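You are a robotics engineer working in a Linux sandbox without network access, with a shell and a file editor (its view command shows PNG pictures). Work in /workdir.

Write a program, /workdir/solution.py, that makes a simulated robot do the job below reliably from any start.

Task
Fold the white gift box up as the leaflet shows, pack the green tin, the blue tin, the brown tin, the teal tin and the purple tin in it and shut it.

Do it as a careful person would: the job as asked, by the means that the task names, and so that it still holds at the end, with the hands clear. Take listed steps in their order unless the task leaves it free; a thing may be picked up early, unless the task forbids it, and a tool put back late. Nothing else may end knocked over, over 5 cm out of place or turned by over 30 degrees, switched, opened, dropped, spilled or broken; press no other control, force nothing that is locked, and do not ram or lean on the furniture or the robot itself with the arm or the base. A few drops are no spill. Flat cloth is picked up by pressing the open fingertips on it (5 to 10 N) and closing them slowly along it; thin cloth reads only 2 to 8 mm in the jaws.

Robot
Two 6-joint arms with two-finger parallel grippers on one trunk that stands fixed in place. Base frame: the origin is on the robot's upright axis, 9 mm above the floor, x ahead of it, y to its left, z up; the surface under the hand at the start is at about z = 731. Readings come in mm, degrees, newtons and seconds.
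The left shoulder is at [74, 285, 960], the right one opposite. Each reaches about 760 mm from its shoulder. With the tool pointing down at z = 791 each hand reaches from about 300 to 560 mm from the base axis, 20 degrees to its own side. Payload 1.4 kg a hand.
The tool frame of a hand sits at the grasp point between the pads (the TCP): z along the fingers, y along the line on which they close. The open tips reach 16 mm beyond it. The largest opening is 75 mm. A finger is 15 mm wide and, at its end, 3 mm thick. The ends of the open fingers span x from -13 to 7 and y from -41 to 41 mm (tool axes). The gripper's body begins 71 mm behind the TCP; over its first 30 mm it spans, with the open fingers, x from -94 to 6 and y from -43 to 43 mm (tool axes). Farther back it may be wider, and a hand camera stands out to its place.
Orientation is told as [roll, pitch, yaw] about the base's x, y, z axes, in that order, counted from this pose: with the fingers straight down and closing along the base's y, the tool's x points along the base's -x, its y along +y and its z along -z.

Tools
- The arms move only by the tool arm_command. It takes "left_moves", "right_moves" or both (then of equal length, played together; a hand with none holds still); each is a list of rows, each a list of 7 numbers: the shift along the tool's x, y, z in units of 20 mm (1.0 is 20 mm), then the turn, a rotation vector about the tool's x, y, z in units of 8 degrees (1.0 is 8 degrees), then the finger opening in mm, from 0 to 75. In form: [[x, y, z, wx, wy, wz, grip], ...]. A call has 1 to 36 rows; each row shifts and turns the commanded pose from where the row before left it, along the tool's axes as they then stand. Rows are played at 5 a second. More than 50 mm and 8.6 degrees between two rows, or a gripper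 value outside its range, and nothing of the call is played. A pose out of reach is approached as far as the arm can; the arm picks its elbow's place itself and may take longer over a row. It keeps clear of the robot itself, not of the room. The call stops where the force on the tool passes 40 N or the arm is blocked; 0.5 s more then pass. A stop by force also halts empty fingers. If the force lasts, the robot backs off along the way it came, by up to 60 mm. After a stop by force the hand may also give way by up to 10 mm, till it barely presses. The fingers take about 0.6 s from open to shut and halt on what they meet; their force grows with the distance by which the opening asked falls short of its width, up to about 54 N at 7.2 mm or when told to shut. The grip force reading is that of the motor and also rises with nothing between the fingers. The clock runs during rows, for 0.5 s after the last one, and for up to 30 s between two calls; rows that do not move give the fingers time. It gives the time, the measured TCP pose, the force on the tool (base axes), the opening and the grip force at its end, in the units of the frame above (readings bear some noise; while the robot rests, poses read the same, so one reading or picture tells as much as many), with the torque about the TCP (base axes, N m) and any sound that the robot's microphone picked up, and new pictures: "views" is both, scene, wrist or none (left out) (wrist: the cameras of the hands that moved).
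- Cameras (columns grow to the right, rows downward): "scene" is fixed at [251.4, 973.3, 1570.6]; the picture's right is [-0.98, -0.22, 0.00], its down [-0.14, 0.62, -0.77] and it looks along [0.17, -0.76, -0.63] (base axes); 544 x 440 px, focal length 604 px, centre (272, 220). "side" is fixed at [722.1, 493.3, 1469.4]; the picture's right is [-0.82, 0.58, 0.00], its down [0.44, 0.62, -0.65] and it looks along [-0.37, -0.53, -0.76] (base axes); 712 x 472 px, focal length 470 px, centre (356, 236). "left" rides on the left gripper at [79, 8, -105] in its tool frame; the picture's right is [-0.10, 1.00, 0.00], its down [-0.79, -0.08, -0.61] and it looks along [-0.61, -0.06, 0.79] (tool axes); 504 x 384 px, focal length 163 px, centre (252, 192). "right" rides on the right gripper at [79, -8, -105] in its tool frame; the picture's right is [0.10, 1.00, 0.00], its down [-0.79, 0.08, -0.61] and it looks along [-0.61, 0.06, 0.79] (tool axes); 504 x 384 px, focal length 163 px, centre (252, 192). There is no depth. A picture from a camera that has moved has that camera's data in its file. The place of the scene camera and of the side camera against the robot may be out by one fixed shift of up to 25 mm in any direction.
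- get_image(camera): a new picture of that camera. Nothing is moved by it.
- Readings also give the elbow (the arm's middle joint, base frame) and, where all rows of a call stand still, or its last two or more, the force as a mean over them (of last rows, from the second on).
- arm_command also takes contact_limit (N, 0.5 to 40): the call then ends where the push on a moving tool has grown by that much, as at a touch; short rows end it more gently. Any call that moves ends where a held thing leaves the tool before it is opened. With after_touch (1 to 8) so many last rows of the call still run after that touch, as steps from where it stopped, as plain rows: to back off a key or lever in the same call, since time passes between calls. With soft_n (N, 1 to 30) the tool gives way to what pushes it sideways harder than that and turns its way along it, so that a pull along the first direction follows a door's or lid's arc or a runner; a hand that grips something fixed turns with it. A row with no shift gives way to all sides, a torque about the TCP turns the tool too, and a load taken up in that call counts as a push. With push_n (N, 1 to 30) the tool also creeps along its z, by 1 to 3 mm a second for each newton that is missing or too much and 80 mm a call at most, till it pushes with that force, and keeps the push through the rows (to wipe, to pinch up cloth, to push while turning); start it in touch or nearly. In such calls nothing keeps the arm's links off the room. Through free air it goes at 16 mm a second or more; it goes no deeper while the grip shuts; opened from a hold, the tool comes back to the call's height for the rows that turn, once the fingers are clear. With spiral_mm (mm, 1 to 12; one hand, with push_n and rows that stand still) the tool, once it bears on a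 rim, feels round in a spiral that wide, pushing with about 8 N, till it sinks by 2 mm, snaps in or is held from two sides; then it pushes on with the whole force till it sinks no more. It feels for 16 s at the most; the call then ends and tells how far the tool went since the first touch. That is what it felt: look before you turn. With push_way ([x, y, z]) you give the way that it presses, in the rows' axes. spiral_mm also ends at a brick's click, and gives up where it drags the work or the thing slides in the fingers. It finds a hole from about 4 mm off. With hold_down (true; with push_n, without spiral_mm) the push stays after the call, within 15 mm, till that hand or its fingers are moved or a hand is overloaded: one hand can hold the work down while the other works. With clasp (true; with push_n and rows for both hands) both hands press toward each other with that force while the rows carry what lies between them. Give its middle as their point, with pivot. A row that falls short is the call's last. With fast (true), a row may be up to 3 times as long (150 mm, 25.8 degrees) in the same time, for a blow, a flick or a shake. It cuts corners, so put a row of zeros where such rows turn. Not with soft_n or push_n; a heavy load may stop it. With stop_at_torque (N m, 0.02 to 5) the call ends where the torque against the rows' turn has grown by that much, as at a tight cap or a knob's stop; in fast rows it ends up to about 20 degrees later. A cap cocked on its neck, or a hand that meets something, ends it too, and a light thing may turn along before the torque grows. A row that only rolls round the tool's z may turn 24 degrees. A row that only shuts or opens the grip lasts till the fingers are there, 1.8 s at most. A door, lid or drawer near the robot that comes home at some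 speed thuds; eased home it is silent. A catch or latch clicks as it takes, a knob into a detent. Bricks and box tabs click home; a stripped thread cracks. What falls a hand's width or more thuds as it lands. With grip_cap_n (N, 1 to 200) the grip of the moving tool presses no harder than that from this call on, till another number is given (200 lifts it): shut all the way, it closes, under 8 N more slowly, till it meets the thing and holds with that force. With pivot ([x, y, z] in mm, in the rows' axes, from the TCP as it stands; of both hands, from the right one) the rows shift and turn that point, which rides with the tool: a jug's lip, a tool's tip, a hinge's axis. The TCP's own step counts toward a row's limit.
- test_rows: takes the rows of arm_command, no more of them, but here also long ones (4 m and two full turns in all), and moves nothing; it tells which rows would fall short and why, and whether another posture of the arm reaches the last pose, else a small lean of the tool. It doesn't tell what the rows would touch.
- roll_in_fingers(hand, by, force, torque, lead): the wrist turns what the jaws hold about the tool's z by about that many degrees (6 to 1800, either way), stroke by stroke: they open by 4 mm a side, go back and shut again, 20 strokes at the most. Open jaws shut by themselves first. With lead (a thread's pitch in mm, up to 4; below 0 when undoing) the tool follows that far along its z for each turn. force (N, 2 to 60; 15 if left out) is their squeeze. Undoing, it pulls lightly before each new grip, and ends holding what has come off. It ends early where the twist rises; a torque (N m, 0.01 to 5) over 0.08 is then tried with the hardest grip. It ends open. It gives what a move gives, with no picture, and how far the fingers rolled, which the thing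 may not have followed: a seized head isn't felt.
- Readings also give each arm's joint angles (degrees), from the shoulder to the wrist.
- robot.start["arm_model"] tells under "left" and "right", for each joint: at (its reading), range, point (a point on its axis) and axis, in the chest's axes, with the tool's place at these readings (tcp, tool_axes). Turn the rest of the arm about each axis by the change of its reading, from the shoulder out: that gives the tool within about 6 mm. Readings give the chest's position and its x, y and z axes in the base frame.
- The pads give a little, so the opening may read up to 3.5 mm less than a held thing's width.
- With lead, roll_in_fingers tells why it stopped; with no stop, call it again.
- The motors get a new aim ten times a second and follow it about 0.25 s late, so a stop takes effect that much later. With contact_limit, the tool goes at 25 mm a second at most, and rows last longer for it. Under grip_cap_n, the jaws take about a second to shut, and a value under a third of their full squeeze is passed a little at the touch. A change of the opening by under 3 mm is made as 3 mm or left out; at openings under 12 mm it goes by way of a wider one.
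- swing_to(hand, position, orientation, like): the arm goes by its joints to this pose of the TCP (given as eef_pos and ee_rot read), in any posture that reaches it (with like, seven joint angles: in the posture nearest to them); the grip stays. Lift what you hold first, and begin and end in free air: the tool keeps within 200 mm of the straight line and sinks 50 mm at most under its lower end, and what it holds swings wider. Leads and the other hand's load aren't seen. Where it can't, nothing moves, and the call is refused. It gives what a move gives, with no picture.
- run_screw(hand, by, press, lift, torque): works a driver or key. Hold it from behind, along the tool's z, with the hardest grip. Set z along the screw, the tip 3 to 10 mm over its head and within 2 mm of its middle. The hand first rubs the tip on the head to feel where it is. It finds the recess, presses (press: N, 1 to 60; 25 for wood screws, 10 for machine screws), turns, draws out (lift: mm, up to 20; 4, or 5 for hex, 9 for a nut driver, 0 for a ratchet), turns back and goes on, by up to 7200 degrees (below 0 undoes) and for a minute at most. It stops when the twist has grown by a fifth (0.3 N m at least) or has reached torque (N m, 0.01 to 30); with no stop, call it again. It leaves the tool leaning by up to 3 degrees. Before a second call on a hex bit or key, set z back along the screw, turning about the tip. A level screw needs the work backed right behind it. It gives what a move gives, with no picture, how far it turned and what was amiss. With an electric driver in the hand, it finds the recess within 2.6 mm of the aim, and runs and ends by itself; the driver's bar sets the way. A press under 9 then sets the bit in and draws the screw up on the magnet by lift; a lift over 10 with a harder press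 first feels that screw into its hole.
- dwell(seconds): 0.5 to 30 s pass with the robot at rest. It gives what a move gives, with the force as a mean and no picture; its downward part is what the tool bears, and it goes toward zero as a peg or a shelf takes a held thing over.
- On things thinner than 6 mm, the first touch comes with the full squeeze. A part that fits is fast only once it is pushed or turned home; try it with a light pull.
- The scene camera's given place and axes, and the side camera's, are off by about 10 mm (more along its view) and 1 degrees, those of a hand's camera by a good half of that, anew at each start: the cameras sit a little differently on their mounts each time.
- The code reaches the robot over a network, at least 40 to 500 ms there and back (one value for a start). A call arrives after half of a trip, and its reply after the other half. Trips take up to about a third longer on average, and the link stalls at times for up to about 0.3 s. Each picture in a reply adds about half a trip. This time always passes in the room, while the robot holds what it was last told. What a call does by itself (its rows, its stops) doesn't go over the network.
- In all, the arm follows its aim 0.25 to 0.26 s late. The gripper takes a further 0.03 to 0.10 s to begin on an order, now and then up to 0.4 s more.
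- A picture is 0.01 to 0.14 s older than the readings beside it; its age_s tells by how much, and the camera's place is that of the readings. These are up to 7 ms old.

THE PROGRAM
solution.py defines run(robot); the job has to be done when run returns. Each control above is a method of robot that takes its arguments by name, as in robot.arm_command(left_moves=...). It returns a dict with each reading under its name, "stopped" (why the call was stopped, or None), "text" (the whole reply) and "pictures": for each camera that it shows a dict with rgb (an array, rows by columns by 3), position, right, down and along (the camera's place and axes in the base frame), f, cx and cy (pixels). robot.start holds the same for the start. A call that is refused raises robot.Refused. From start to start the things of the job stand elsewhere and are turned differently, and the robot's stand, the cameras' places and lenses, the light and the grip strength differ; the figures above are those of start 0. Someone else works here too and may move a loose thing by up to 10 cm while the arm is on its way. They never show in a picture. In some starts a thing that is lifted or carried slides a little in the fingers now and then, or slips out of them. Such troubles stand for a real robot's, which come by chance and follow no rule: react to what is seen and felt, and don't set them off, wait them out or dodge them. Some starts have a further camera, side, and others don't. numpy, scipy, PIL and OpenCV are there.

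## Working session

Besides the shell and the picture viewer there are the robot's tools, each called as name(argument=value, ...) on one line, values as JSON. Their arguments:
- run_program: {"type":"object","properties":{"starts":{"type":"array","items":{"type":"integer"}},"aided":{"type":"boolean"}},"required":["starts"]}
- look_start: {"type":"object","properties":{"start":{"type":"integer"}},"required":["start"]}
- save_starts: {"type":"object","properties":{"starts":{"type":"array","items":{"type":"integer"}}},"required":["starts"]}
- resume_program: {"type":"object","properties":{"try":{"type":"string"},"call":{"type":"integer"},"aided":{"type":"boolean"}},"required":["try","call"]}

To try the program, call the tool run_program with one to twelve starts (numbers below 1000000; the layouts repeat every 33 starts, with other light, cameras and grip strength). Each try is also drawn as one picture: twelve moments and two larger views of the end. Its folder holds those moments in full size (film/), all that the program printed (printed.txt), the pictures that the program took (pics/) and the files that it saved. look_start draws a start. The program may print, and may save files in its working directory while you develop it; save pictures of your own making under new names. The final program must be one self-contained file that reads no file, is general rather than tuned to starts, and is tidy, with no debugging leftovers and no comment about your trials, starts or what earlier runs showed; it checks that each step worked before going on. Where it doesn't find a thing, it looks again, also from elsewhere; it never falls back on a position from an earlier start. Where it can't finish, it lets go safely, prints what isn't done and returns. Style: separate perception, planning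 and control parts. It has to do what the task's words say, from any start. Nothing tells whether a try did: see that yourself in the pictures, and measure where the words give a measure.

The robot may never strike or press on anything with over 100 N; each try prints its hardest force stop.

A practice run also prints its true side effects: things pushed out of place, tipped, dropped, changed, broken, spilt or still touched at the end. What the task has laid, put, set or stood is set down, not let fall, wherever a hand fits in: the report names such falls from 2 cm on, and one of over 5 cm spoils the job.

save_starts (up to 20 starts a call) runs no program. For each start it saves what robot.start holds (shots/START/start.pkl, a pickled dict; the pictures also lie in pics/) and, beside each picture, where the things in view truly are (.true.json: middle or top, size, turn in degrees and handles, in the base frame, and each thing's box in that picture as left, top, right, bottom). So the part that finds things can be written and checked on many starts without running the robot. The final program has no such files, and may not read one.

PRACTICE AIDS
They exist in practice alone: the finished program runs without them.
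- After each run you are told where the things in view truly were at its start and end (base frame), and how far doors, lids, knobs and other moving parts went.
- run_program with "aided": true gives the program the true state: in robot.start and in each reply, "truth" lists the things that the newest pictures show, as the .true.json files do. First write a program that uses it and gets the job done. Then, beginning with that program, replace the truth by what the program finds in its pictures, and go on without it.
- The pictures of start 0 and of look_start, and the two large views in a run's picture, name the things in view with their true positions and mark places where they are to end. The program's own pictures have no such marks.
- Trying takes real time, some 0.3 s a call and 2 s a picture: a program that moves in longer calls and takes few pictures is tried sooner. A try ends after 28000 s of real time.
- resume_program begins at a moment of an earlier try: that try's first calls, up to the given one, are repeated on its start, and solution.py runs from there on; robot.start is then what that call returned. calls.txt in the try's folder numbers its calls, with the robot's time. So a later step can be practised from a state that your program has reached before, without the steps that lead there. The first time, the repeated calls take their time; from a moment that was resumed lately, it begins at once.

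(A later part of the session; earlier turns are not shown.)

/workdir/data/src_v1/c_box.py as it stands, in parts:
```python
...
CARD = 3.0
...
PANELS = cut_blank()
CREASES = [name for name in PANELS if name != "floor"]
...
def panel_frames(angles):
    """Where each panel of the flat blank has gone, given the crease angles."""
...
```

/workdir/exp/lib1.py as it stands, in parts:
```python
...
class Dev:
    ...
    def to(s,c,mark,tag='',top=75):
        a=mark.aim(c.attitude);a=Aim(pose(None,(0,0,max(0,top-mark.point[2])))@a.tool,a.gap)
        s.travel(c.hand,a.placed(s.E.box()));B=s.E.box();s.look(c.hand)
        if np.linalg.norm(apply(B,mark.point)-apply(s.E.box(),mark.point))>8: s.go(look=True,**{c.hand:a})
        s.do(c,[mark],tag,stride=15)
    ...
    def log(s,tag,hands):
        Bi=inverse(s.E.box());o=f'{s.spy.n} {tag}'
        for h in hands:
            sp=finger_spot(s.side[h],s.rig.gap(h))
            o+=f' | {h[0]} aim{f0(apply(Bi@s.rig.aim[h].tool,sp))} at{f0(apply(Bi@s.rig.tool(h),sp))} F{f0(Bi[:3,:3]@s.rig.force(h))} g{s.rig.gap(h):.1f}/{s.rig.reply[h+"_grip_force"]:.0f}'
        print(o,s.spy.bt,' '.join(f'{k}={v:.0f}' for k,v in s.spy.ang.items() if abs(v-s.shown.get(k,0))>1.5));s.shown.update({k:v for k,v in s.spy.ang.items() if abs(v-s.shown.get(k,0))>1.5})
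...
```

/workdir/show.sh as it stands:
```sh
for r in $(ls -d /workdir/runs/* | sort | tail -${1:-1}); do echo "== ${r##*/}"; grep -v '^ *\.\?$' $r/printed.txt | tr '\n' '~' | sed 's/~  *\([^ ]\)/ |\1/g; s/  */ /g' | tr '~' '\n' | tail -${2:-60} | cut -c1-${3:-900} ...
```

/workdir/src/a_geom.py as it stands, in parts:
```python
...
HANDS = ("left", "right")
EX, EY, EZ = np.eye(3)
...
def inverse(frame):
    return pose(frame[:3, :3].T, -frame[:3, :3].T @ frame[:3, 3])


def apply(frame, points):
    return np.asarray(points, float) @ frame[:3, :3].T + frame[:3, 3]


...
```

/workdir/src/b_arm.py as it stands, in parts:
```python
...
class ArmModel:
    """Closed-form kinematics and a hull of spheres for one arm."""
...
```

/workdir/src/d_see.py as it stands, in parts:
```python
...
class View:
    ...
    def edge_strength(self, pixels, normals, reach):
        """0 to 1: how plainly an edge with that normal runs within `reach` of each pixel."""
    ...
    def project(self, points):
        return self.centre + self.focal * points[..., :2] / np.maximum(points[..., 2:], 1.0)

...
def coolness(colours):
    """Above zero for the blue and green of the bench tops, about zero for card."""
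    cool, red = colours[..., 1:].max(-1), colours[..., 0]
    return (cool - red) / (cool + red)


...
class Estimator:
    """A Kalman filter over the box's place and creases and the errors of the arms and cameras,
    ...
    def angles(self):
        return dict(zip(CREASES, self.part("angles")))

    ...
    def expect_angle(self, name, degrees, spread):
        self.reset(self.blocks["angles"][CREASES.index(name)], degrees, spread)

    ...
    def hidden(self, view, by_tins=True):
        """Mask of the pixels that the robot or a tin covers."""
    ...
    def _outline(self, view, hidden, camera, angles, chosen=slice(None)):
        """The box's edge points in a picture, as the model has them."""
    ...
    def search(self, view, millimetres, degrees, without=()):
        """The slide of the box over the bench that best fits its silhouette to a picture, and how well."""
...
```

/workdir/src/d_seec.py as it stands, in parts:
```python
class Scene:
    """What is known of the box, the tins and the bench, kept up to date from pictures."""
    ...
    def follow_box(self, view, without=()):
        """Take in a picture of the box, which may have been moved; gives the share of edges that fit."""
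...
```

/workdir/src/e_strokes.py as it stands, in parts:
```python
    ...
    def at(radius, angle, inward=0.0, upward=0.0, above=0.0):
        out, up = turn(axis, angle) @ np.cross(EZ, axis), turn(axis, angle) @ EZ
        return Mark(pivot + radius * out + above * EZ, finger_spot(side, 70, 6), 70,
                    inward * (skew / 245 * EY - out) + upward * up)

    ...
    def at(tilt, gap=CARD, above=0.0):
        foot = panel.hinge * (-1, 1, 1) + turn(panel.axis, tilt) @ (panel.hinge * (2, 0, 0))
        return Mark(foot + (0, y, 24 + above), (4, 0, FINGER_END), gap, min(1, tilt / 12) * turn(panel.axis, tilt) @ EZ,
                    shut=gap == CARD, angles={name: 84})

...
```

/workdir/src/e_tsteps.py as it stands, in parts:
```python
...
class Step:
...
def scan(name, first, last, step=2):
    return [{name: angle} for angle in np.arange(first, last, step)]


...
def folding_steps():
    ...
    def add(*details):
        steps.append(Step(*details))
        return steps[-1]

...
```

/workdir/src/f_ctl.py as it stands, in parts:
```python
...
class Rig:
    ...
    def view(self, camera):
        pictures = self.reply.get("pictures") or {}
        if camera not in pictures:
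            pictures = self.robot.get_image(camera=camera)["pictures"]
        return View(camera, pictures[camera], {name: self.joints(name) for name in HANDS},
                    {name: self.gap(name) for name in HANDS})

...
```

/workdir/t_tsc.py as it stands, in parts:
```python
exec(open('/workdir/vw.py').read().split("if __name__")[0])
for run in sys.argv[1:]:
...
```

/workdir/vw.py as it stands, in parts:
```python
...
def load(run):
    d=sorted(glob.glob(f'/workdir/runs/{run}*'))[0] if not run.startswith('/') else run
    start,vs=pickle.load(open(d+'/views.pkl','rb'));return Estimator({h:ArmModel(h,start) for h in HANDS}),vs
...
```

```bash
cd /workdir && cat src/f_ctl.py src/e_plan.py
```

```text
# ---------------------------------------------------------------------------
# Control
# ---------------------------------------------------------------------------

class Rig:
    """Turns aims into rows, making up for the arms' errors, friction and softness."""

    def __init__(self, robot):
        self.robot, self.reply, self.clicks = robot, robot.start, 0
        self.arms = {name: ArmModel(name, robot.start) for name in HANDS}
        self.estimator = Estimator(self.arms)
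        self.commanded = {name: tool_reading(self.reply, name) for name in HANDS}
        self.lag = {name: np.zeros(6) for name in HANDS}
        self.trim = {name: np.zeros(6) for name in HANDS}
        self.aim = {name: Aim(self.tool(name), self.gap(name)) for name in HANDS}
        self.wanted = {name: self.joints(name) for name in HANDS}

    def load(self, name):
        """Torques (N m) that bear on the joints, from how far they trail their commands."""
        read, commanded = self.arms[name].solve(np.array([tool_reading(self.reply, name), self.commanded[name]]))[0]
        return ArmModel.STIFFNESS * (read - commanded)

    def joints(self, name):
        return self.arms[name].solve(tool_reading(self.reply, name))[0] + ArmModel.FLEX * self.load(name)

    def tool(self, name):
        return self.estimator.tool(name, self.joints(name))

    def gap(self, name):
        return self.reply[name + "_finger_gap"]

    def force(self, name):
        """The force on the fingertips that best explains the load on the joints."""
        arm, weights = self.arms[name], 1 / (ArmModel.FRICTION * ArmModel.STIFFNESS)
        rates = arm.levers(self.joints(name))[0]
        return np.linalg.lstsq(rates * weights[:, None], self.load(name) * weights, rcond=None)[0]

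    def view(self, camera):
        pictures = self.reply.get("pictures") or {}
        if camera not in pictures:
            pictures = self.robot.get_image(camera=camera)["pictures"]
        return View(camera, pictures[camera], {name: self.joints(name) for name in HANDS},
                    {name: self.gap(name) for name in HANDS})

    def _command_for(self, name, aim):
        arm, joints = self.arms[name], self.estimator.readings_for(name, aim.tool)
        travel = joints - self.wanted[name]
        self.wanted[name] = joints
        self.lag[name] = np.clip(self.lag[name] + travel / 0.3, -1, 1)
        self.trim[name] *= np.exp(-np.abs(travel).max() / 10)
        return arm.chain(joints + arm.FRICTION * self.lag[name] + self.trim[name]
                         + arm.give(joints, aim.force, aim.torque))[0]

    def _send(self, orders):
        """Play orders, each a commanded pose and an opening for each moving hand. Gives those that a stop left over."""
        moves, poses, before = {}, dict(self.commanded), {name: self.joints(name) for name in orders[0]}
        for order in orders:
            for name, (there, gap) in order.items():
                here, poses[name] = poses[name], there
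                row = [*apply(inverse(here), there[:3, 3]) / 20, *rotation_between(here, there) / 8, gap]
                moves.setdefault(name + "_moves", []).append([float(value) for value in row])
        verdict = self.robot.test_rows(**moves)["text"]
        if "would fall short" in verdict:
            raise self._broken_off(verdict)
        self.reply, self.commanded = self.robot.arm_command(**moves), poses
        self.clicks += self.reply["text"].count("click")
        for name, joints in before.items():
            self.estimator.arm_moved(name, np.abs(self.joints(name) - joints).max())
        if not self.reply["stopped"]:
            return []
        idle = {name: (self.commanded[name], self.aim[name].opening()) for name in HANDS}
        self.commanded = {name: tool_reading(self.reply, name) for name in HANDS}
        row = re.search(r"row (\d+)", self.reply["stopped"])
        return [{**idle, **order} for order in orders[min(int(row[1]) if row else 36, len(orders)) - 1:]]

    def _broken_off(self, reason):
        """Take the hands' present state as their aims."""
        self.aim = {name: Aim(self.tool(name), self.gap(name), self.force(name), shut=self.gap(name) < CARD)
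                    for name in HANDS}
        self.trim = {name: np.zeros(6) for name in HANDS}
        return Trouble(reason)

    @staticmethod
    def _eased(poses, order, millimetres):
        """Orders that lead from these poses to an order in small enough steps."""
        count = max(steps_between(poses[name], goal, millimetres, 8.4) for name, (goal, _) in order.items())
        return [{name: (blend(poses[name], goal, k / count), gap) for name, (goal, gap) in order.items()}
                for k in range(1, count + 1)]

    def play(self, paths, holding=False):
        """Lead each hand through its aims. Card that slides between the fingers is reported
        as a lost load, which only counts when `holding`."""
        orders, poses = [], dict(self.commanded)
        for leg in range(max(map(len, paths.values()))):
            ends = {name: path[min(leg, len(path) - 1)] for name, path in paths.items()}
            count = max(max(steps_between(self.aim[name].tool, end.tool, end.stride, 7.5),
                            int(np.ceil(abs(end.gap - self.aim[name].gap) / end.stride))) for name, end in ends.items())
            for k in range(1, count + 1):
                aims = {name: self.aim[name].toward(end, k / count) for name, end in ends.items()}
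                order = {name: (self._command_for(name, aim), aim.opening()) for name, aim in aims.items()}
                orders += self._eased(poses, order, 48)
                poses.update({name: goal for name, (goal, _) in order.items()})
            self.aim.update(ends)
        stops = 0
        while orders:
            rest, orders = self._send(orders[:36]), orders[36:]
            if rest:
                stops += 1
                if holding or stops > 6 or "held thing" not in self.reply["stopped"]:
                    raise self._broken_off(self.reply["stopped"])
                orders = self._eased(self.commanded, rest[0], 20) + [{**rest[0], **order} for order in rest[1:] + orders]

    def wait(self, seconds):
        self.reply = self.robot.dwell(seconds=seconds)

    def miss(self, name):
        return apply(self.aim[name].tool, (0, 0, FINGER_END)) - apply(self.tool(name), (0, 0, FINGER_END))

    def settle(self, name, tolerance=1.5, tries=3):
        """Take out what friction has left between a free hand and its aim."""
        for _ in range(tries):
            if np.linalg.norm(self.miss(name)) < tolerance:
                return
            self.trim[name] += 0.7 * np.clip(self.wanted[name] - self.joints(name), -2, 2)
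            self.play({name: [self.aim[name]]})



# ---------------------------------------------------------------------------
# Planning
# ---------------------------------------------------------------------------

class Trouble(Exception):
    """A step can't be carried out."""


class OutOfReach(Trouble):
    """There is no room or reach for a step as things stand."""


class Aim:
    """Where a tool truly is to be, its opening, and the force (N) and torque (N m) that its fingertips exert."""

    def __init__(self, tool, gap, force=(0, 0, 0), torque=(0, 0, 0), shut=False, stride=30):
        self.tool, self.gap, self.force, self.torque = tool, gap, vec(*force), vec(*torque)
        self.shut, self.stride = shut, stride

    def opening(self):
        return 0.0 if self.shut else np.clip(self.gap, 0, OPEN)

    def toward(self, other, share):
        return Aim(blend(self.tool, other.tool, share), self.gap + share * (other.gap - self.gap),
                   self.force + share * (other.force - self.force), self.torque + share * (other.torque - self.torque),
                   other.shut, other.stride)

    def placed(self, frame):
        return Aim(frame @ self.tool, self.gap, frame[:3, :3] @ self.force, frame[:3, :3] @ self.torque,
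                   self.shut, self.stride)


class Mark:
    """One moment of a stroke, in box axes: a spot of the hand lies on a point, the hand is swung
    from the attitude that the planner picks for the stroke, and some creases have new angles.
    `carry` is how far the box has been moved by then, `stride` the longest step on the way there,
    and `then` what follows: so many seconds of rest, "settle", "feel" or "gripped"."""

    SHUT_TIPS = np.array([(x, side * y, z) for side in (1, -1)
                          for x, y, z in ((5.7, 2, FINGER_END), (-8, 2, FINGER_END), (6.5, 4.5, 0), (-20, 4.5, 0))])

    def __init__(self, point, spot, gap, force=(0, 0, 0), **more):
        self.point, self.spot, self.gap, self.force = vec(*point), vec(*spot), gap, vec(*force)
        self.swing, self.carry, self.torque, self.angles = np.eye(3), np.eye(4), np.zeros(3), {}
        self.shut, self.against, self.stride, self.then, self.support = False, None, 30, None, True
        vars(self).update(more)

    def but(self, **changes):
        return Mark(**{**vars(self), **changes})

    def tools(self, attitudes):
        tools = np.zeros(attitudes.shape[:-2] + (4, 4))
        tools[..., :3, :3] = self.swing @ attitudes
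        tools[..., :3, 3] = self.point - tools[..., :3, :3] @ self.spot
        tools[..., 3, 3] = 1
        if self.against is not None:
            bulge = (self.against @ tools[..., :3, :3] @ (self.SHUT_TIPS - self.spot).T).max(-1)
            tools[..., :3, 3] -= bulge[..., None] * self.against
        return self.carry @ tools

    def aim(self, attitude):
        return Aim(self.tools(attitude), self.gap, self.force, self.torque, self.shut, self.stride)


def ending(marks, then):
    return marks[:-1] + [marks[-1].but(then=then)]


class Option:
    """One way to make a stroke: its marks, the attitudes to choose from (with what each costs),
    and the panels that the fingers may come close to. It begins at least at the height `hover`,
    and its key marks are the ones checked for room."""

    def __init__(self, marks, attitudes, touching=tuple(PANELS), cost=0.0, hover=75, **details):
        self.hover = marks[0].but(point=np.maximum(marks[0].point, (-1e4, -1e4, hover)), stride=30, then=None)
        self.marks, self.touching, self.details = marks, touching, {"away": None, **details}
        self.attitudes, self.costs = attitudes[0], attitudes[1] + cost
        marks = [self.hover] + marks
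        traits = np.array([np.r_[apply(mark.carry, mark.point) - mark.spot, 4 * mark.force, mark.gap / 2,
                                 130 * (mark.carry[:3, :3] @ mark.swing).ravel()] for mark in marks])
        self.keys = [marks[index] for index in corners_of(traits, 14)]


def corners_of(line, tolerance):
    """Indices of the points that a polyline needs to keep its shape."""
    if len(line) < 3:
        return list(range(len(line)))
    chord, offsets = line[-1] - line[0], line - line[0]
    strays = np.linalg.norm(offsets - np.clip(offsets @ chord / (chord @ chord + 1e-9), 0, 1)[:, None] * chord, axis=1)
    split = strays.argmax() if strays.max() > tolerance else len(line) // 2
    if strays.max() <= tolerance and np.linalg.norm(chord[:3]) < 80:
        return [0, len(line) - 1]
    return corners_of(line[:split + 1], tolerance)[:-1] + [split + k for k in corners_of(line[split:], tolerance)]


def attitudes(facings, pitches, rolls=(0,), cost=lambda facing, pitch, roll: (pitch / 80) ** 2 + (roll / 60) ** 2):
    grid = [(facing, pitch, roll) for facing in facings for pitch in pitches for roll in rolls]
    turns = Rotation.from_euler("ZXY", [(facing, roll, -pitch) for facing, pitch, roll in grid], degrees=True)
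    return turns.as_matrix() @ np.diag([-1.0, 1, -1]), np.array([cost(*angles) for angles in grid])


def block_distance(points, low, high):
    return np.linalg.norm(np.maximum(0, np.maximum(low - points, points - high)), axis=-1)


def sphere_gaps(centres, radii, others):
    """Least gap between each set of spheres and the other spheres (x, y, z, radius)."""
    if not len(others):
        return np.full(centres.shape[:-2], 1e3)
    squares = (centres ** 2).sum(-1)[..., None] - 2 * centres @ others[:, :3].T + (others[:, :3] ** 2).sum(1)
    return (np.sqrt(np.maximum(squares, 0)) - radii[:, None] - others[:, 3]).min((-1, -2))


class Planner:
    """Picks hand attitudes and ways that stay in reach and clear of the robot, the room and the box."""

    TRUNK = [(vec(-160, -450, 800), vec(160, 450, 850)), (vec(-80, -25, 0), vec(-15, 25, 1500)),
             (vec(0, 245, 850), vec(120, 355, 1005)), (vec(0, -355, 850), vec(120, -245, 1005))]
    ARMS_APART, MOST_GIVE = 12, 21
    TRAVEL_ROOM = {"reach": 0, "box": 26, "bench": 26, "trunk": 6, "tins": 22, "things": 16, "other arm": 10}

    def __init__(self, scene, without=(), box=None, angles=None):
        self.estimator, self.arms, self.bench, self.setbacks = scene.estimator, scene.estimator.arms, scene.bench, scene.setbacks
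        self.tins = tin_spheres(scene.tins(without))
        self.box = self.estimator.box() if box is None else box
        self.angles = self.estimator.angles() if angles is None else angles

    def commands(self, hand, tools, mark=None):
        """The poses that have to be commanded, which are what the robot checks against itself."""
        arm, joints = self.arms[hand], self.estimator.readings_for(hand, tools)
        if mark:
            joints = joints + arm.give(joints, self.box[:3, :3] @ mark.force, self.box[:3, :3] @ mark.torque)
        return arm.chain(joints)[0]

    def spheres(self, hand, commands, tools):
        """The room that an arm takes up, where it is commanded to be and where it is."""
        (commanded, actual), radii = self.arms[hand].hull(np.array([commands, tools]), OPEN)
        centres = np.concatenate([commanded, actual], -2)
        return np.concatenate([centres, np.r_[radii, radii - 8][:, None] + 0 * centres[..., :1]], -1)

    def clearances(self, hand, tools, gap, mark=None, touching=(), others=()):
        """How far (mm) tool poses stay from each kind of hindrance."""
        arm, commands = self.arms[hand], self.commands(hand, tools, mark)
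        centres, radii = arm.hull(tools, gap)
        depth = arm.hand_hull(gap)[:, 2]
        count, bulky = len(depth), depth < (-35 if touching else 50)
        frames, to_box = panel_frames({**self.angles, **(mark.angles if mark else {})}), np.full(len(tools), 1e3)
        for name, panel in PANELS.items():
            local = apply(inverse(self.box @ (mark.carry if mark else np.eye(4)) @ frames[name]), centres)
            gaps = block_distance(local, panel.outline.min(0), panel.outline.max(0)) - np.minimum(radii, 42) - CARD / 2
            if name in touching:
                gaps[:, np.flatnonzero(~bulky)] = 1e3
            to_box = np.minimum(to_box, gaps.min(1))
        checked = arm.hull(commands, OPEN)[0]
        own = np.linalg.norm(checked[:, :count, None] - checked[:, None, -4:], axis=-1) - radii[:count, None] - radii[-4:]
        trunk = [(block_distance(checked, *block) - radii)[:, :count + 3].min(1) for block in self.TRUNK]
        pressing = mark is not None and mark.force[2] < 0 and mark.point[2] < 10
        (joints, margins), readings = arm.solve(np.array([tools, commands])), self.estimator.readings_for(hand, tools)
        return {"edge": self.bench.inset(tools[:, :3] @ (*TIPS, 1)) - 8 + 1e3 * (not pressing),
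                "reach": np.minimum(margins.min(0) - 2, 4 * (self.MOST_GIVE - np.abs(joints[1] - readings).max(-1))),
                "box": to_box,
                "bench": (centres[..., 2] - radii)[:, np.flatnonzero(bulky)].min(1) - self.box[2, 3] - 2,
                "trunk": np.min(trunk + [own.min((1, 2))], 0) - 12,
                "tins": sphere_gaps(centres[:, :count], radii[:count], self.tins) - 2,
                "things": (self.bench.room(centres) - np.minimum(radii, 42)).min(1) - 2,
                "other arm": sphere_gaps(checked, radii, others) - self.ARMS_APART}

    @staticmethod
    def strain(clearances):
        """A cost that grows as clearances shrink, and steeply where they are used up."""
        scales = {"edge": 5, "reach": 6, "box": 4, "bench": 4, "trunk": 10, "tins": 6, "things": 8, "other arm": 14}
        return sum(np.exp(-np.maximum(gap, 0) / scales[kind]) + np.maximum(-gap, 0) for kind, gap in clearances.items())

    def misgivings(self, hand, tools):
        """A cost for strokes that begin much like one that has gone wrong."""
        return sum(1.5 * np.exp(-(((tools - tool)[:, :3] / (0.5, 0.5, 0.5, 60)) ** 2).sum((1, 2)))
                   for name, tool in self.setbacks if name == hand)

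    def rank(self, options, hands=HANDS, others=None, keep=40):
        """The best choices of option, hand and attitude, cheapest first."""
        choices = []
        for option, hand in product(options, hands):
            tools = np.array([self.box @ mark.tools(option.attitudes) for mark in option.keys])
            alive, least = np.flatnonzero(self.arms[hand].solve(tools)[1].min(0) > 2), {}
            for mark, at_mark in zip(option.keys, tools):
                if len(alive):
                    here = self.clearances(hand, at_mark[alive], mark.gap, mark, option.touching,
                                           (others or {}).get(hand, ()))
                    fair = np.min(list(here.values()), 0) > -6
                    least = {kind: np.minimum(gap, least.get(kind, gap))[fair] for kind, gap in here.items()}
                    alive = alive[fair]
            if len(alive):
                total = option.costs[alive] + self.strain(least) + self.misgivings(hand, tools[0, alive])
                choices += [SimpleNamespace(hand=hand, attitude=option.attitudes[alive[k]], cost=total[k],
                                            hover=option.hover, marks=option.marks, keys=option.keys,
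                                            tools=tools[:, alive[k]],
                                            least={kind: gap[k] for kind, gap in least.items()},  # DEV
                                            **option.details) for k in np.argsort(total)[:keep]]
        return sorted(choices, key=lambda choice: choice.cost)

    def best(self, options, hands=HANDS, others=None):
        choices = self.rank(options, hands, others, keep=1)
        if not choices:
            raise OutOfReach("no hand can get there")
        return choices[0]

    def best_alone(self, options):
        choice = self.best(options)
        return choice, None, choice.cost

    def best_pair(self, options, helpers, mismatch=lambda choice, helper: 0.0):
        """The cheapest pair of a stroke and a helping pose of the other hand that keep clear of each other;
        gives the two and their cost."""
        choices, helping, best = self.rank(options, keep=6), self.rank(helpers), (None, None, 14)
        for hand, other in (HANDS, HANDS[::-1]):
            mates = [helper for helper in helping if helper.hand == other][:400]
            if not mates:
                continue
            tools = np.array([mate.tools[-1] for mate in mates])
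            hulls = self.spheres(other, self.commands(other, tools, mates[0].marks[-1]), tools)
            for choice in [choice for choice in choices if choice.hand == hand][:40]:
                total = choice.cost + np.array([mate.cost + mismatch(choice, mate) for mate in mates])
                alive, gaps = np.arange(len(mates)), np.full(len(mates), 1e3)
                for tool, mark in zip(choice.tools[::-1], choice.keys[::-1]):
                    alive = alive[(total + self.strain({"other arm": gaps}))[alive] < best[2] - 0.03]
                    if len(alive):
                        spheres = np.column_stack(self.arms[hand].hull(self.commands(hand, tool, mark), OPEN))
                        gaps[alive] = np.minimum(gaps[alive], sphere_gaps(hulls[alive, :, :3], hulls[0, :, 3], spheres)
                                                 - self.ARMS_APART)
                total += self.strain({"other arm": gaps})
                if len(alive) and total[alive].min() < best[2]:
                    index = alive[total[alive].argmin()]
                    choice.least["other arm"] = gaps[index]  # DEV
                    best = (choice, mates[index], total[index])
        if best[0] is None:
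            raise OutOfReach("the two hands can't get there together")
        return best

    def way(self, hand, start, goal, gap, others):
        """Tool poses along a clear way between two poses, straight in joint space between a few corners."""
        arm, random = self.arms[hand], np.random.default_rng(0)
        first, last = arm.solve(start)[0], arm.solve(goal)[0]

        def rate(corners):
            corners = [first, *corners, last]
            joints = np.vstack([np.linspace(a, b, int(np.abs((b - a) * (1, 1, 1, 0.6, 0.5, 0.3)).max() / 1.5) + 2)[1:]
                                for a, b in zip(corners, corners[1:])])
            tools = arm.chain(joints)[0]
            gone = np.cumsum(np.linalg.norm(np.diff(np.vstack([first, joints]), axis=0), axis=1))
            share = np.minimum(1, np.minimum(gone, gone[-1] - gone) / 14)
            gaps = self.clearances(hand, tools, gap, others=others)
            nearer_end = (gone > gone[-1] / 2).astype(int)
            short = sum(np.maximum(0, room - (1 - share) * np.maximum(0, room + 2 - ends[kind][nearer_end]) - gaps[kind])
                        for kind, room in self.TRAVEL_ROOM.items())
            return short.max() + 0.1 * short.mean() + gone[-1] / 60, short.max(), corners[1:-1], tools

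        def raised(tool, height):
            return np.clip(arm.solve(pose(None, (0, 0, height)) @ tool)[0], *inside)

        ends = self.clearances(hand, np.array([start, goal]), gap, others=others)
        if min(gaps[1] for gaps in ends.values()) < -12:
            raise Trouble(f"the {hand} hand has no room")
        inside = arm.limits[:, 0] + 6, arm.limits[:, 1] - 6
        best = rate([])
        if best[1] > 1:
            top = max(start[2, 3], goal[2, 3])
            best = min([best] + [rate([raised(start, level - start[2, 3]), raised(goal, level - goal[2, 3])])
                                 for level in top + vec(0, 30, 70, 130)], key=lambda rated: rated[0])
        for attempt in range(400):
            if best[1] < 2 + attempt / 50:
                return best[3]
            corners = best[2] or [first + (last - first) * share for share in (0.3, 0.7)]
            size = random.choice([3, 8, 20]) * vec(1, 1, 1, 1.3, 1.3, 2)
            shared = random.normal(size=6) * size
            best = min(best, rate([np.clip(corner + shared * random.integers(2) + 0.5 * random.normal(size=6) * size,
                                           *inside) for corner in corners]), key=lambda rated: rated[0])
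        raise Trouble(f"the {hand} hand has no clear way")
```

```bash
cd /workdir && cat exp/harness.py; cat vw.py; cat ed.py; ls runs | tail -40
```

```text
import time,pickle,traceback,copy
RESUME=None;UNTIL=99;AID=True;STEPS=0;CHECKS=999
np.set_printoptions(suppress=True,precision=1,linewidth=200)
TN={'left side':'side-','right side':'side+','left front ear':'front ear-','right front ear':'front ear+','left back ear':'back ear-','right back ear':'back ear+','front wall':'front','wall top':'rim','inner wall':'inner','back wall':'back','lid':'lid','left lid wing':'wing-','right lid wing':'wing+','lid flap':'flap'}
def f0(v): return '['+' '.join(f'{x:.0f}' for x in v)+']'
def fpr(c):
    e=Rotation.from_matrix(c.marks[-1].swing@c.attitude@np.diag([-1.,1,-1])).as_euler('ZXY',degrees=True)
    return f'{c.hand[0]}{f0(c.marks[0].point[:2])}({e[0]:.0f},{-e[2]:.0f},{e[1]:.0f})'+''.join(f' {k}={v:.0f}' for k,v in c.least.items() if v<1)
class Spy:
    def __init__(s,robot):
        s.r=robot;s.start=robot.start;s.Refused=robot.Refused;s.n=0;s.calls=[];s.ang={};s.tins=[];s.place=None;s.take(robot.start)
    def take(s,r):
        if r.get('truth'): s.tins=[t['centre'] for t in r['truth'] if t['name']=='tin']
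        for t in r.get('truth',[]):
            if t['name']=='white gift box': s.place=vec(*t['centre'][:2],t['foot_top_z'][0],t['yaw']);s.tilt=t['tilt']
            elif 'now' in t and t['name'][15:] in TN: s.ang[TN[t['name'][15:]]]=t['now']
    def __getattr__(s,k):
        def f(**kw):
            if k=='test_rows':
                r=s.r.test_rows(**kw);s.n+=1;s.tr=r['text'];return r
            r=getattr(s.r,k)(**kw);s.n+=1;s.take(r);s.calls.append((s.n,k,kw,{a:b for a,b in r.items() if a!='pictures'}))
            extra=[l for l in r['text'].split('\n') if not l.startswith(('stops so','left_','right_','time_s','chest','left joints allow','right joints allow','taken')) and 'so far' not in l]
            if extra: print('   !!',s.n,[e.replace('hand out of reach, approached as far as the arm can','OOR')[:110] for e in extra])
            return r
        return f
class Stop(Exception): pass
def pack_view(v): return dict(name=v.name,png=cv2.imencode('.png',v.rgb)[1],pic={k:x for k,x in v.picture.items() if k!='rgb'},joints=v.joints,gaps=v.gaps,**v.dev)
_vi=View.__init__
def _vinit(s,name,picture,*a): _vi(s,name,picture,*a);s.picture=picture
View.__init__=_vinit
def pick_ck(st):
    cks=[pickle.load(open('/workdir/runs/%s/%s.ck'%r,'rb')) for r in (RESUME if isinstance(RESUME,list) else [RESUME])]
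    return min(cks,key=lambda c:abs(c['rig']['reply']['time_s']-st['time_s'])/20+sum(np.abs(np.subtract(c['rig']['reply'][k],st[k])).sum() for k in ('left_eef_pos','right_eef_pos')))
CH=36;_send=Rig._send
def _chunked(s,orders):
    for i in range(0,len(orders),CH):
        rest=_send(s,orders[i:i+CH])
        if CH<36:
            h=TRACED[0];E=s.estimator;B=E.box();sp=s.robot
            T=inverse(B)@s.tool(h);ch={k:v for k,v in sp.ang.items() if abs(v-SHOWN.get(k,0))>1.5};SHOWN.update(ch)
            print('      ',sp.n,*[f0(apply(T,finger_spot(d,s.gap(h),4))[1:]) for d in (-1,1)],'F'+f0(-s.force(h)@B[:3,:3]),*[f'{k}={v:.0f}' for k,v in ch.items()])
        if rest: return rest+orders[i+CH:]
    return []
Rig._send=_chunked
FINE=0;TRACED=[0];SHOWN={}
class DevJob(Job):
    def __init__(s,robot):
        s.spy=Spy(robot);s.ck=ck=RESUME and pick_ck(robot.start);s.views=[];s.checks=[]
        if ck: s.spy.start=ck['start'];vars(s.spy).update(ck['spy'])
        super().__init__(s.spy);E=s.estimator;view=s.rig.view;s.at=ck['at'] if ck else -1
        def spied(camera):
            v=view(camera);v.dev=dict(n=s.spy.n,ang=dict(s.spy.ang),place=s.spy.place,tins=s.spy.tins,state=E.state.copy(),cov=E.covariance.astype('f4'),loose=dict(s.scene.loose),packed=dict(s.scene.packed),doing=s.doing,k=len(s.views));s.views.append(pack_view(v));return v
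        s.rig.view=spied
        if ck:
            E.state,E.covariance=ck['E'];vars(s.rig).update(ck['rig']);s.rig.aim={h:Aim(**a) for h,a in ck['aim'].items()}
            B=s.scene.bench=Bench.__new__(Bench);B.frame=ck['frame'];B.distances=ck['dist'].astype('f4');s.scene.loose,s.scene.packed=ck['tins'];vars(s).update(ck.get('job',{}))
    def save(s,at):
        if at>UNTIL or STEPS and at>=s.at+STEPS: raise Stop
        E=s.estimator;B=s.scene.bench
        pickle.dump(dict(at=at,start=dict(s.spy.start),spy={k:getattr(s.spy,k) for k in ('n','ang','place','tins')},E=(E.state,E.covariance),aim={h:vars(a) for h,a in s.rig.aim.items()},
            rig={k:v for k,v in vars(s.rig).items() if k not in ('robot','arms','estimator','aim','view')},frame=B.frame,dist=np.minimum(B.distances,255).round().astype('u1'),tins=(s.scene.loose,s.scene.packed),job={k:getattr(s,k) for k in ('locked',) if hasattr(s,k)}),open(f'{at}.ck','wb'))
    def report(s,tag,names=()):
        E=s.estimator;a=E.angles();t=s.spy.ang
        print(f'  {tag} #{s.spy.n} box{f0(E.part("place"))}'+(f' err{f0(E.part("place")-s.spy.place)}' if s.spy.place is not None else ''),*[f'{k}={a[k]:.0f}/{t.get(k,np.nan):.0f}' for k in a if k in names or abs(a[k]-t.get(k,a[k]))>7])
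    def tins(s):
        T=np.array(s.spy.tins).reshape(-1,3);print('  tins',*[f'{c[:2]}{f0(p[:2])}'+(f'e{np.linalg.norm((T-p)[:,:2],axis=1).min():.0f}' if len(T) else '') for c,p in s.scene.loose.items()])
    def survey(s):
        if not s.ck: super().survey();s.report('survey');s.tins()
    def fold(s,step):
        if s.deep: return super().fold(step)
        at=s.steps.index(step);at+=at==len(s.steps)-1
        if at>=s.at: s.save(at);print(f'{at} {step.label} #{s.spy.n}');s.deep=1;super().fold(step);s.deep=0
    deep=0
    def pack(s):
        at=len(s.steps)-1
        if at>=s.at: s.save(at);print(f'{at} pack #{s.spy.n}');s.tins();super().pack()
    def check(s,step,*a):
        r=super().check(step,*a);s.report('check',step.leaves)
        for k,v in s.spy.ang.items():
            if AID and abs(s.estimator.angles()[k]-v)>(4 if k in step.leaves else 12): s.estimator.expect_angle(k,v,3)
        s.checks.append(1)
        if len(s.checks)>=CHECKS: raise Stop
        return r
    def follow(s,c,*a,**k):
        global CH
        n=s.spy.n;FEEL.clear();TRACED[0]=c.hand;CH=FINE if FINE and 'helper' in k else 36
        try: super().follow(c,*a,**k)
        finally: CH=36;print('   ',fpr(c),f'#{n}',f0(c.goal) if hasattr(c,'goal') else '',*FEEL)
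    def move_tin(s,c,plan):
        super().move_tin(c,plan);T=np.array(s.spy.tins).reshape(-1,3);p=dict(zip({**s.scene.loose,**s.scene.packed},s.scene.tins()))[c]
        print('    ',c,'packed'*(c in s.scene.packed),f0(apply(inverse(s.estimator.box()),p)),f'e{np.linalg.norm((T-p)[:,:2],axis=1).min():.0f}' if len(T) else '')
    def make_room(s,step):
        b=s.estimator.box();super().make_room(step)
        if not np.allclose(b,s.estimator.box()): s.report('moved')
_fe=Estimator.feel
def _feel(s,*a):
    m=_fe(s,*a);FEEL.append(f'{m:.1f}');return m
FEEL=[];Estimator.feel=_feel
_bp=better_place
def better_place(*a):
    r=_bp(*a);print('  goal',f0([*r[0][:2,3],azimuth(r[0][:3,0])]),r[1]);return r
_run=run
def run(robot):
    global Job
    jobs=[];t=time.time();c=time.process_time()
    def Job(r): jobs.append(DevJob(r));return jobs[0]
    try: _run(robot)
    except Stop: pass
    except Exception: print(traceback.format_exc()[-900:])
    j=jobs[0];print(f'END {time.time()-t:.0f}s cpu {time.process_time()-c:.0f}s calls {j.spy.n} views {len(j.views)}',vars(j.spy).get('tr','')[:50])
    pickle.dump(j.spy.calls,open('calls.pkl','wb'));pickle.dump((dict(j.spy.start),j.views),open('views.pkl','wb'));print(' '*3100+'.')
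exec(open('/workdir/dev.py').read())
def load(run):
    d=sorted(glob.glob(f'/workdir/runs/{run}*'))[0] if not run.startswith('/') else run
    start,vs=pickle.load(open(d+'/views.pkl','rb'));return Estimator({h:ArmModel(h,start) for h in HANDS}),vs
def mk(E,p,state=True):
    v=View(p['name'],dict(p['pic'],rgb=cv2.imdecode(p['png'],1)),p['joints'],p['gaps'])
    if state: E.state,E.covariance=p['state'].copy(),p['cov'].astype(float)
    v.in_box=E._camera_in_box(v);return v
def draw(E,v,angles=None,size=420,names=None,pad=25):
    a={**E.angles(),**(angles or {})};o=E._outline(v,E.hidden(v),v.in_box,a.values());F=panel_frames(a)
    P=v.project(apply(inverse(v.in_box),np.vstack([apply(F[n],PANELS[n].outline) for n in names or PANELS])));H,W=v.grey.shape
    lo=np.clip(P.min(0)-pad,0,(W-20,H-20)).astype(int);hi=np.clip(P.max(0)+pad,lo+19,(W,H)).astype(int);k=size/(hi-lo).max()
    I=cv2.resize(v.rgb[lo[1]:hi[1],lo[0]:hi[0],::-1],None,fx=k,fy=k,interpolation=cv2.INTER_CUBIC)
    for p,c in zip(o.pixels,o.on_card): cv2.circle(I,tuple(int(round(x)) for x in (p-lo+.5)*k-.5),0 if size<400 else 1,(255,100,0) if c else (0,255,0),-1)
    return I
if __name__=='__main__' and len(sys.argv)>2:
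    E,vs=load(sys.argv[1]);a,b=map(int,sys.argv[2:4]);ims=[];names=sys.argv[4].split(',') if len(sys.argv)>4 else None
    for p in vs:
        if a<=p['n']<=b:
            v=mk(E,p);q=vs[min(p['k']+1,len(vs)-1)]
            for k,x in p['ang'].items(): E.expect_angle(k,x,2)
            S=Scene(E);S.loose,S.packed=p['loose'],p['packed'];ql=S.follow_box(v);I=draw(E,v,names=names);cv2.putText(I,f"{p['n']} {p['name']} {ql:.2f}",(3,14),0,.5,(0,255,255));ims.append(I)
    grid(ims,min(3,len(ims)))
import glob,re
def _find(old):
    fs=[f for f in glob.glob('/workdir/src/*.py') if old in open(f).read()]
    assert len(fs)==1 and open(fs[0]).read().count(old)==1,(old,fs)
    return fs[0],open(fs[0]).read()
def sub(old,new):
    f,s=_find(old);open(f,'w').write(s.replace(old,new))
def redef(head,new):
    """replace the def/class that begins with head (incl. indentation) by new"""
    f,s=_find('\n'+head);a=s.index('\n'+head)+1;ind=len(head)-len(head.lstrip())
    m=re.compile(r'\n\n+ {0,%d}\S'%ind).search(s,a);b=m.start() if m else len(s.rstrip('\n'))
    open(f,'w').write(s[:a]+new.strip('\n')+s[b:] if new else s[:a].rstrip('\n')+s[b:])
063_start5
064_start0
064_start2
064_start5
065_start5
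066_start5
067_start2
067_start5
068_start1
068_start2
068_start5
069_start2
070_start1
070_start2
070_start5
071_start2
071_start5
072_start2
073_start2
074_start2
075_start5
076_start5
077_start5
078_start5
079_start5
080_start5
081_start0
081_start1
081_start14
081_start17
081_start2
081_start4
082_start1
083_start1
084_start1
085_start1
086_start1
087_start1
088_start1
089_start1
```

```bash
cd /workdir && cat dev.py | head -30; ls runs/*/views.pkl | wc -l; for r in 0 2 14; do echo "== $r"; grep -E 'check|^[0-9]' runs/081_start$r/printed.txt | sed 's/box\[[^]]*\]//' | cut -c1-150 | grep check | head -16; done
```

```text
import pickle,sys,glob,json,time
for f in sorted(glob.glob('/workdir/src/*.py')): exec(compile(open(f).read(),f,'exec'))
np.set_printoptions(suppress=True,precision=1,linewidth=200)
def draw_last(E,k=2):
    v,hid,o,fits=E.last
    I=cv2.resize(v.rgb[...,::-1],None,fx=k,fy=k,interpolation=cv2.INTER_CUBIC)
    for p,f,c in zip(o.pixels,fits,o.on_card):
        cv2.circle(I,tuple(int(round(x)) for x in (p+.5)*k-.5),1,((255,200,0) if c else (0,255,0)) if f else ((255,0,255) if c else (0,0,255)),-1)
    return I
def grid(ims,cols,out='/workdir/v/m.png'):
    h=max(i.shape[0] for i in ims);w=max(i.shape[1] for i in ims)
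    W=np.zeros((h*-(-len(ims)//cols),w*cols,3),np.uint8)
    for k,i in enumerate(ims): W[k//cols*h:k//cols*h+i.shape[0],k%cols*w:k%cols*w+i.shape[1]]=i
    cv2.imwrite(out,W)
def draw_hull(pic,arms,tools,gaps,k=1.5):
    I=cv2.resize(np.asarray(pic['rgb'])[...,::-1],None,fx=k,fy=k);I=(255*(I/255.)**.6).astype(np.uint8);C=inverse(camera_pose(pic))
    for h in tools:
        c,r=arms[h].hull(tools[h],gaps[h]);c=apply(C,c)
        for p,rr in list(zip(c,r))[28:]:
            if p[2]>50: cv2.circle(I,(int(k*(pic['cx']+pic['f']*p[0]/p[2])),int(k*(pic['cy']+pic['f']*p[1]/p[2]))),int(k*pic['f']*rr/p[2]),(0,255,0) if h=='left' else (0,0,255),1)
    return I
112
== 0
  check #68  err[7 3 -1 1] side+=1/0 side-=1/-0
  check #140  err[3 5 -2 1] side+=10/12 side-=0/1
  check #174  err[4 5 -2 1] side+=83/82
  check #206  err[4 5 -1 2] side+=75/74 side-=13/16
  check #242  err[2 5 -2 2] side-=81/81
  check #268  err[2 5 -2 2] front ear+=84/83
  check #294  err[2 5 -2 2] front ear-=79/81
  check #324  err[2 5 -2 2] back ear+=82/81
  check #350  err[2 5 -2 2] back ear-=80/79
  check #386  err[3 5 -2 2] front=-0/0
  check #422  err[2 4 -2 2] front=0/1
  check #458  err[3 5 -2 2] front=21/20
  check #494  err[2 5 -2 2] side+=74/67 side-=80/69 front=54/58 rim=-3/17 inner=31/2
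  check #531  err[-1 4 -2 -0] side+=94/62 side-=82/66 front ear+=87/99 front ear-=91/97 front=67/62 rim=50/86 inner=33/2
  check #568  err[2 4 -1 1] side+=76/73 side-=76/77 front ear+=87/69 front ear-=98/96 front=33/28 rim=51/86 inner=36/1
  check #604  err[2 3 -2 1] front ear+=69/89 front=32/28 rim=50/86 inner=36/2
== 2
  check #68  err[1 -0 -3 0] side+=11/12 side-=-1/1
  check #104  err[2 -1 -3 -1] side+=31/28
  check #136  err[2 -1 -3 -0] side+=82/82
  check #166  err[2 -1 -2 -0] side+=78/75 side-=11/15
  check #240  err[-0 -1 -3 -0] side-=81/82
  check #266  err[-1 -1 -3 -0] front ear+=81/81
  check #292  err[-0 -1 -3 -0] front ear-=84/83
  check #318  err[-1 -2 -3 0] back ear+=81/83
  check #344  err[-1 -2 -3 0] back ear-=81/81
  check #374  err[-2 -1 -3 0] front=-0/0
  check #410  err[-1 -1 -3 0] front=-0/0
  check #440  err[-1 -1 -3 0] front=18/18
  check #476  err[-1 -1 -3 0] side-=80/73 front=53/55 rim=-1/24 inner=33/2
  check #505  err[-2 -1 -3 0] side+=75/75 side-=80/76 front ear+=82/81 front ear-=84/83 front=56/57 rim=2/33 inner=37/1
  check #540  err[-1 -2 -3 -0] side+=75/75 side-=80/82 front ear+=82/81 front ear-=84/83 front=60/57 rim=2/38 inner=37/1
  check #577  err[-1 1 -4 -0] side+=78/75 side-=82/82 front ear+=87/81 front ear-=92/83 front=54/57 rim=-2/44 inner=68/15
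== 14
  check #70  err[-3 -1 -3 0] side+=10/12 side-=-0/1
  check #106  err[-3 -1 -3 0] side+=83/82
  check #136  err[-3 -2 -3 -0] side+=76/74 side-=9/16
  check #172  err[-4 -1 -3 -0] side-=81/81
  check #198  err[-3 -1 -3 -0] front ear+=81/82
  check #224  err[-4 -0 -3 -0] front ear-=80/80
  check #250  err[-4 -2 -3 -1] back ear+=82/81
  check #276  err[-5 -2 -3 -1] back ear-=78/79
  check #312  err[-4 -0 -3 -0] front=10/12
  check #346  err[-4 0 -3 -0] side-=80/73 front=52/55 rim=-1/22 inner=33/2
  check #383  err[-7 -1 -3 -0] side+=75/75 side-=82/82 front ear+=88/82 front ear-=86/82 front=53/56 rim=50/44 inner=35/2
  check #420  err[-6 -2 -2 -0] side+=79/77 side-=82/82 front ear+=95/82 front ear-=90/90 front=51/57 rim=47/40 inner=64/64
  check #457  err[-6 -1 -2 -0] side+=76/75 side-=83/82 front ear+=88/82 front ear-=86/81 front=41/45 rim=49/42 inner=69/65
  check #490  err[-6 -1 -2 0] side+=77/77 side-=82/82 front ear+=94/83 front ear-=89/82 front=51/56 rim=46/41 inner=65/64
  check #523  err[-7 -1 -2 -1] side+=79/77 side-=82/82 front ear+=94/82 front ear-=90/82 front=51/57 rim=46/41 inner=65/64
  check #554  err[-6 -0 -2 -1] side+=79/77 side-=82/82 front ear+=95/83 front ear-=89/82 front=61/56 rim=48/41 inner=34/64
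```

```bash
cd /workdir && cat > bm_build.py <<'EOF'
exec(open('/workdir/vw.py').read().split("if __name__")[0])
import os
os.makedirs('bm',exist_ok=True)
STEPS={s.label:s for s in folding_steps()}
for d in sorted(glob.glob('/workdir/runs/*')):
    r=os.path.basename(d)
    if int(r[:3])<int(sys.argv[1]) or int(r[:3])>int(sys.argv[2]) or not os.path.exists(d+'/views.pkl') or os.path.exists(f'bm/{r}.pkl'): continue
    try: E,vs=load(d)
    except Exception as e: print(r,'x',e);continue
    ns=[int(m) for m in re.findall(r'check #(\d+)',open(d+'/printed.txt').read())]
    out=[];ncam=3+any(p['name']=='side' for p in vs)
    for n in ns:
        ks=[i for i,p in enumerate(vs) if p['n']<=n]
        if not ks: continue
        k=ks[-1];g=vs[k-ncam+1:k+1]
        if len({p['name'] for p in g})<ncam or g[-1]['doing'] not in STEPS: continue
        w=vs[k-ncam] if k>=ncam else None
        step=STEPS[g[-1]['doing']];first=next(iter(step.leaves))
        if w and w['doing']==g[-1]['doing'] and abs(w['cov'][7+CREASES.index(first),7+CREASES.index(first)]-36)<1: g=[w]+g
        out.append(dict(run=r,n=n,label=g[-1]['doing'],views=g,truth=g[-1]['ang'],work=len(g)>ncam))
    start=pickle.load(open(d+'/views.pkl','rb'))[0]
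    pickle.dump((start,out),open(f'bm/{r}.pkl','wb'));print(r,len(out),end='; ')
EOF
python3 bm_build.py 55 99
```

```text
055_start5 x 'left'
056_start5 x 'left'
057_start5 x 'left'
058_start5 x 'left'
059_start5 x 'left'
060_start5 x 'right'
061_start5 x 'left'
062_start5 x 'left'
063_start5 x 'left'
064_start0 0; 064_start2 0; 064_start5 0; 065_start5 5; 066_start5 7; 067_start2 4; 067_start5 10; 068_start1 13; 068_start2 4; 068_start5 14; 069_start2 0; 070_start1 7; 070_start2 8; 070_start5 7; 071_start2 7; 071_start5 14; 072_start2 0; 075_start5 10; 076_start5 7; 077_start5 3; 078_start5 4; 079_start5 0; 080_start5 2; 081_start0 22; 081_start1 19; 081_start14 17; 081_start17 11; 081_start2 20; 081_start4 24; 082_start1 1; 083_start1 1; 084_start1 2; 085_start1 2; 086_start1 2; 087_start1 0; 088_start1 1; 089_start1 2; 
```

```bash
cd /workdir && cat > bm.py <<'EOF'
exec(open('/workdir/vw.py').read().split("if __name__")[0])
import os,collections
cv2.setNumThreads(1)
STEPS={s.label:s for s in folding_steps()}
def cases(pat='',runs='*'):
    for f in sorted(glob.glob(f'/workdir/bm/{runs}.pkl')):
        start,cs=pickle.load(open(f,'rb'));E=None
        for c in cs:
            if re.search(pat,c['label']):
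                E=E or Estimator({h:ArmModel(h,start) for h in HANDS});yield E,c
EOF
python3 - <<'EOF'
exec(open('/workdir/bm.py').read())
by=collections.defaultdict(list)
for E,c in cases():
    s=STEPS[c['label']];ks=list(s.leaves)[:3]
    by[re.sub('[+-]','',c['label'])].append('/'.join(f"{c['truth'].get(k,np.nan):.0f}" for k in ks)+'*'*(not c['work']))
for k,v in by.items(): print(k,len(v),*v[:36])
EOF
```

```text
loosening side 58 13/1 0/29 3/30 3/30 3/30 9/1 9/43 16/44 0/-0 -0/0 -0/0 -0/0 12/1 10/53 18/53 6/1 14/1 11/51 -0/0 0/0 -0/0 -0/0 12/0 11/49 8/1 -0/72* 15/72 -0/0 0/-0 12/1 12/52 12/0 10/48 18/48 0/-0 0/-0*
raising side 37 52 54 59 59 80 81 80 80 80 80 72 82 66 82 80 72 80 64 79 81 65 82 82 83 82 81 82 82 82 81 82 82 28 82 82 81
folding front ear 23 83 85 85 85 85 80 84 82 82 83 81 83 81 81 82 82 80 82 84 81 83 84 79
folding back ear 18 82 86 83 83 84 81 81 79 83 83 81 79 83 81 83 81 76 79
loosening the front wall 21 0 0 0 0 12 12 0 1 20 0 0 14 12 0 19 0 0 18 0 13 0
loosening the lid 4 5 10 2 10
raising the back wall 6 -0/6* -0/6* -0/6* -0/6* 43/16 43/16
folding wing 5 92/41/16 93/35/14 93/43/15 79/42/15 93/40/16
folding the flap 7 67/34/15 66/41/16 52/32/25 52/26/28 3/40/16* 66/41/16 79/39/16
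raising the front wall 18 54/23/2 58/17/2 28/86/2 28/86/2 28/86/2 28/86/2 28/86/2 28/86/2 28/86/2 55/23/2 55/22/2 55/23/2 55/24/2 54/19/2 43/30/41 42/28/41 44/28/38 49/28/38
rolling the front wall over 38 55/47/2 90/71/108 62/86/2 28/86/1 58/39/1 58/50/7 58/30/74 58/30/74 58/30/74 58/30/74 58/30/74 56/44/2 57/40/64 45/42/65 56/41/64 57/41/64 56/41/64 57/40/64 57/33/1* 57/38/1* 57/44/15 57/70/61 57/45/61 57/45/61 54/46/62 55/35/1* 56/36/41* 36/27/35 38/30/40 37/25/35 33/25/33 38/28/36 58/43/1 55/38/69 55/58/14 26/58/14
pressing the tabs home 1 89/89/90
shutting the lid 10 22/53 17/84 20/80 26/82 26/82 23/81 23/81 38/39 47/46* 88/94
bending the wall's top in 4 23/55/2 23/55/2 58/50/2 60/43/2
```

```bash
cd /workdir && cat > bm_comp.py <<'EOF'
exec(open('/workdir/bm.py').read())
def silhouette(view,angles,names):
    mask=np.zeros(view.grey.shape,np.uint8);F=panel_frames(angles);to=inverse(view.in_box)
    for name in names:
        for c in view.project(apply(to@F[name],PANELS[name].outline+np.outer((-1,1),EZ*CARD/2)[:,None])):
            cv2.fillPoly(mask,[np.round(np.clip(c,-2e3,2e3)*16).astype(np.int32)],1,shift=4)
    return mask
def comps(E,v,angles,trials):
    hid=E.hidden(v);hang=E.edges.carries[:,[E.edges.names.index(n) for n in trials[0]]].any(1)
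    mov=list(compress(PANELS,hang));sta=silhouette(v,angles,list(compress(PANELS,~hang)))
    ms=[silhouette(v,{**angles,**t},mov) for t in trials];U=np.max(ms,0)|sta
    bins=(np.clip((np.log(v.grey+15)-2.7)*10,0,29).astype(int),np.clip(coolness(v.colour)*60+15,0,39).astype(int))
    def hist(m):
        m=(m>0)&(hid==0);h=np.zeros((30,40));np.add.at(h,(bins[0][m],bins[1][m]),1);return ndimage.gaussian_filter(h/max(1,m.sum()),(2,0.8))
    k=np.ones((5,5),np.uint8)
    a=hist(cv2.erode(sta,k));b=hist(cv2.dilate(U,k,iterations=12)-cv2.dilate(U,k))
    L=((a-b)/(a+b+1e-3))[bins]*(hid==0)*(cv2.dilate(sta,np.ones((3,3),np.uint8))==0)
    Lp,Ln=np.maximum(L,0).astype('f4'),np.minimum(L,0).astype('f4')
    out=[]
    for t,m in zip(trials,ms):
        o=E._outline(v,hid,v.in_box,{**angles,**t}.values());c=np.round(o.pixels).astype(int)
        near=cv2.dilate(U&~(sta&~np.max(ms,0)),k) if not out else near
        s=near[c[:,1],c[:,0]]>0;P=o.pixels[s].astype('f4');N=o.normals[s].astype('f4')
        st=v.edge_strength(P,N,2);st1=v.edge_strength(P,N,1)
        w=1/(np.exp(-((P**2).sum(1)[:,None]+(P**2).sum(1)-2*P@P.T)/12)*(N@N.T)**2).sum(1)
        cl=[~o.on_card[s],o.on_card[s]&~o.crease[s],o.on_card[s]&o.crease[s]];own=hang[o.panel[s]]
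        mm=m>0
        out.append([Lp[mm].sum(),Ln[mm].sum()]+[x for q in cl for x in ((w*st)[q].sum(),(w*st1)[q].sum(),w[q].sum())]+[((st-.4)*np.where(o.crease[s],.4,1))[own].sum()])
    return np.array(out,'f4')
FR=[dict(front=90,rim=82,inner=98)]+[dict(front=f,rim=min(t,62),inner=max(0,t-62)) for f in range(0,86,5) for t in range(0,135,11)]
LID=[dict(back=b,lid=s-b) for b in range(0,91,10) for s in np.arange(0,186,3) if 0<=s-b<=(95 if b>15 else 40)]
def prep(E,c,without,work=True):
    vs=[]
    for p in c['views'][0 if work or not c['work'] else 1:]:
        v=mk(E,p);S=Scene(E);S.loose,S.packed=p['loose'],p['packed']
        for k,x in c['truth'].items():
            if abs(E.angles()[k]-x)>8: E.expect_angle(k,x,3)
        v.q=S.follow_box(v,without);vs.append((v,E.state.copy()))
    return vs
if __name__=='__main__':
  part=int(sys.argv[1]);res=[];seen=collections.Counter()
  for i,(E,c) in enumerate(cases()):
    s=STEPS[c['label']];T=c['truth'];first=next(iter(s.leaves))
    key=(c['run'][4:],c['label'],tuple(round(T.get(k,0)/8) for k in list(s.leaves)[:3]));seen[key]+=1
    if seen[key]>1 or len(seen)%2!=part: continue
    if 'ear' in first: scans=[(scan(first,-12,120,4),1)]+[(scan(n,-12,120,4),0) for n in ('front ear-','back ear+','back ear-') if first=='front ear+']
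    elif first in('front','rim') and 'loos' not in c['label']: scans=[(FR,1)]
    elif first=='back': scans=[(LID,1)]
    elif first in('flap','wing+','wing-'): scans=[(s.scans[1],1)]+[(LID,1)]*(first=='flap')
    else: scans=[(x,1) for x in s.scans]
    for trials,work in scans:
        vs=prep(E,c,trials[0],work);C=[]
        for v,st in vs: E.state=st;C.append(comps(E,v,E.angles(),trials))
        res.append(dict(run=c['run'],n=c['n'],label=c['label'],trials=trials,truth={k:T.get(k,np.nan) for k in trials[0]},C=np.array(C),names=[v.name for v,_ in vs],q=[v.q for v,_ in vs]))
  pickle.dump(res,open(f'bmc{part}.pkl','wb'));print(len(res))
EOF
export OMP_NUM_THREADS=1 OPENBLAS_NUM_THREADS=1; time (python3 bm_comp.py 0 & python3 bm_comp.py 1; wait)
```

```text
106
106
real	3m47.034s
user	7m20.744s
sys	0m4.913s
```

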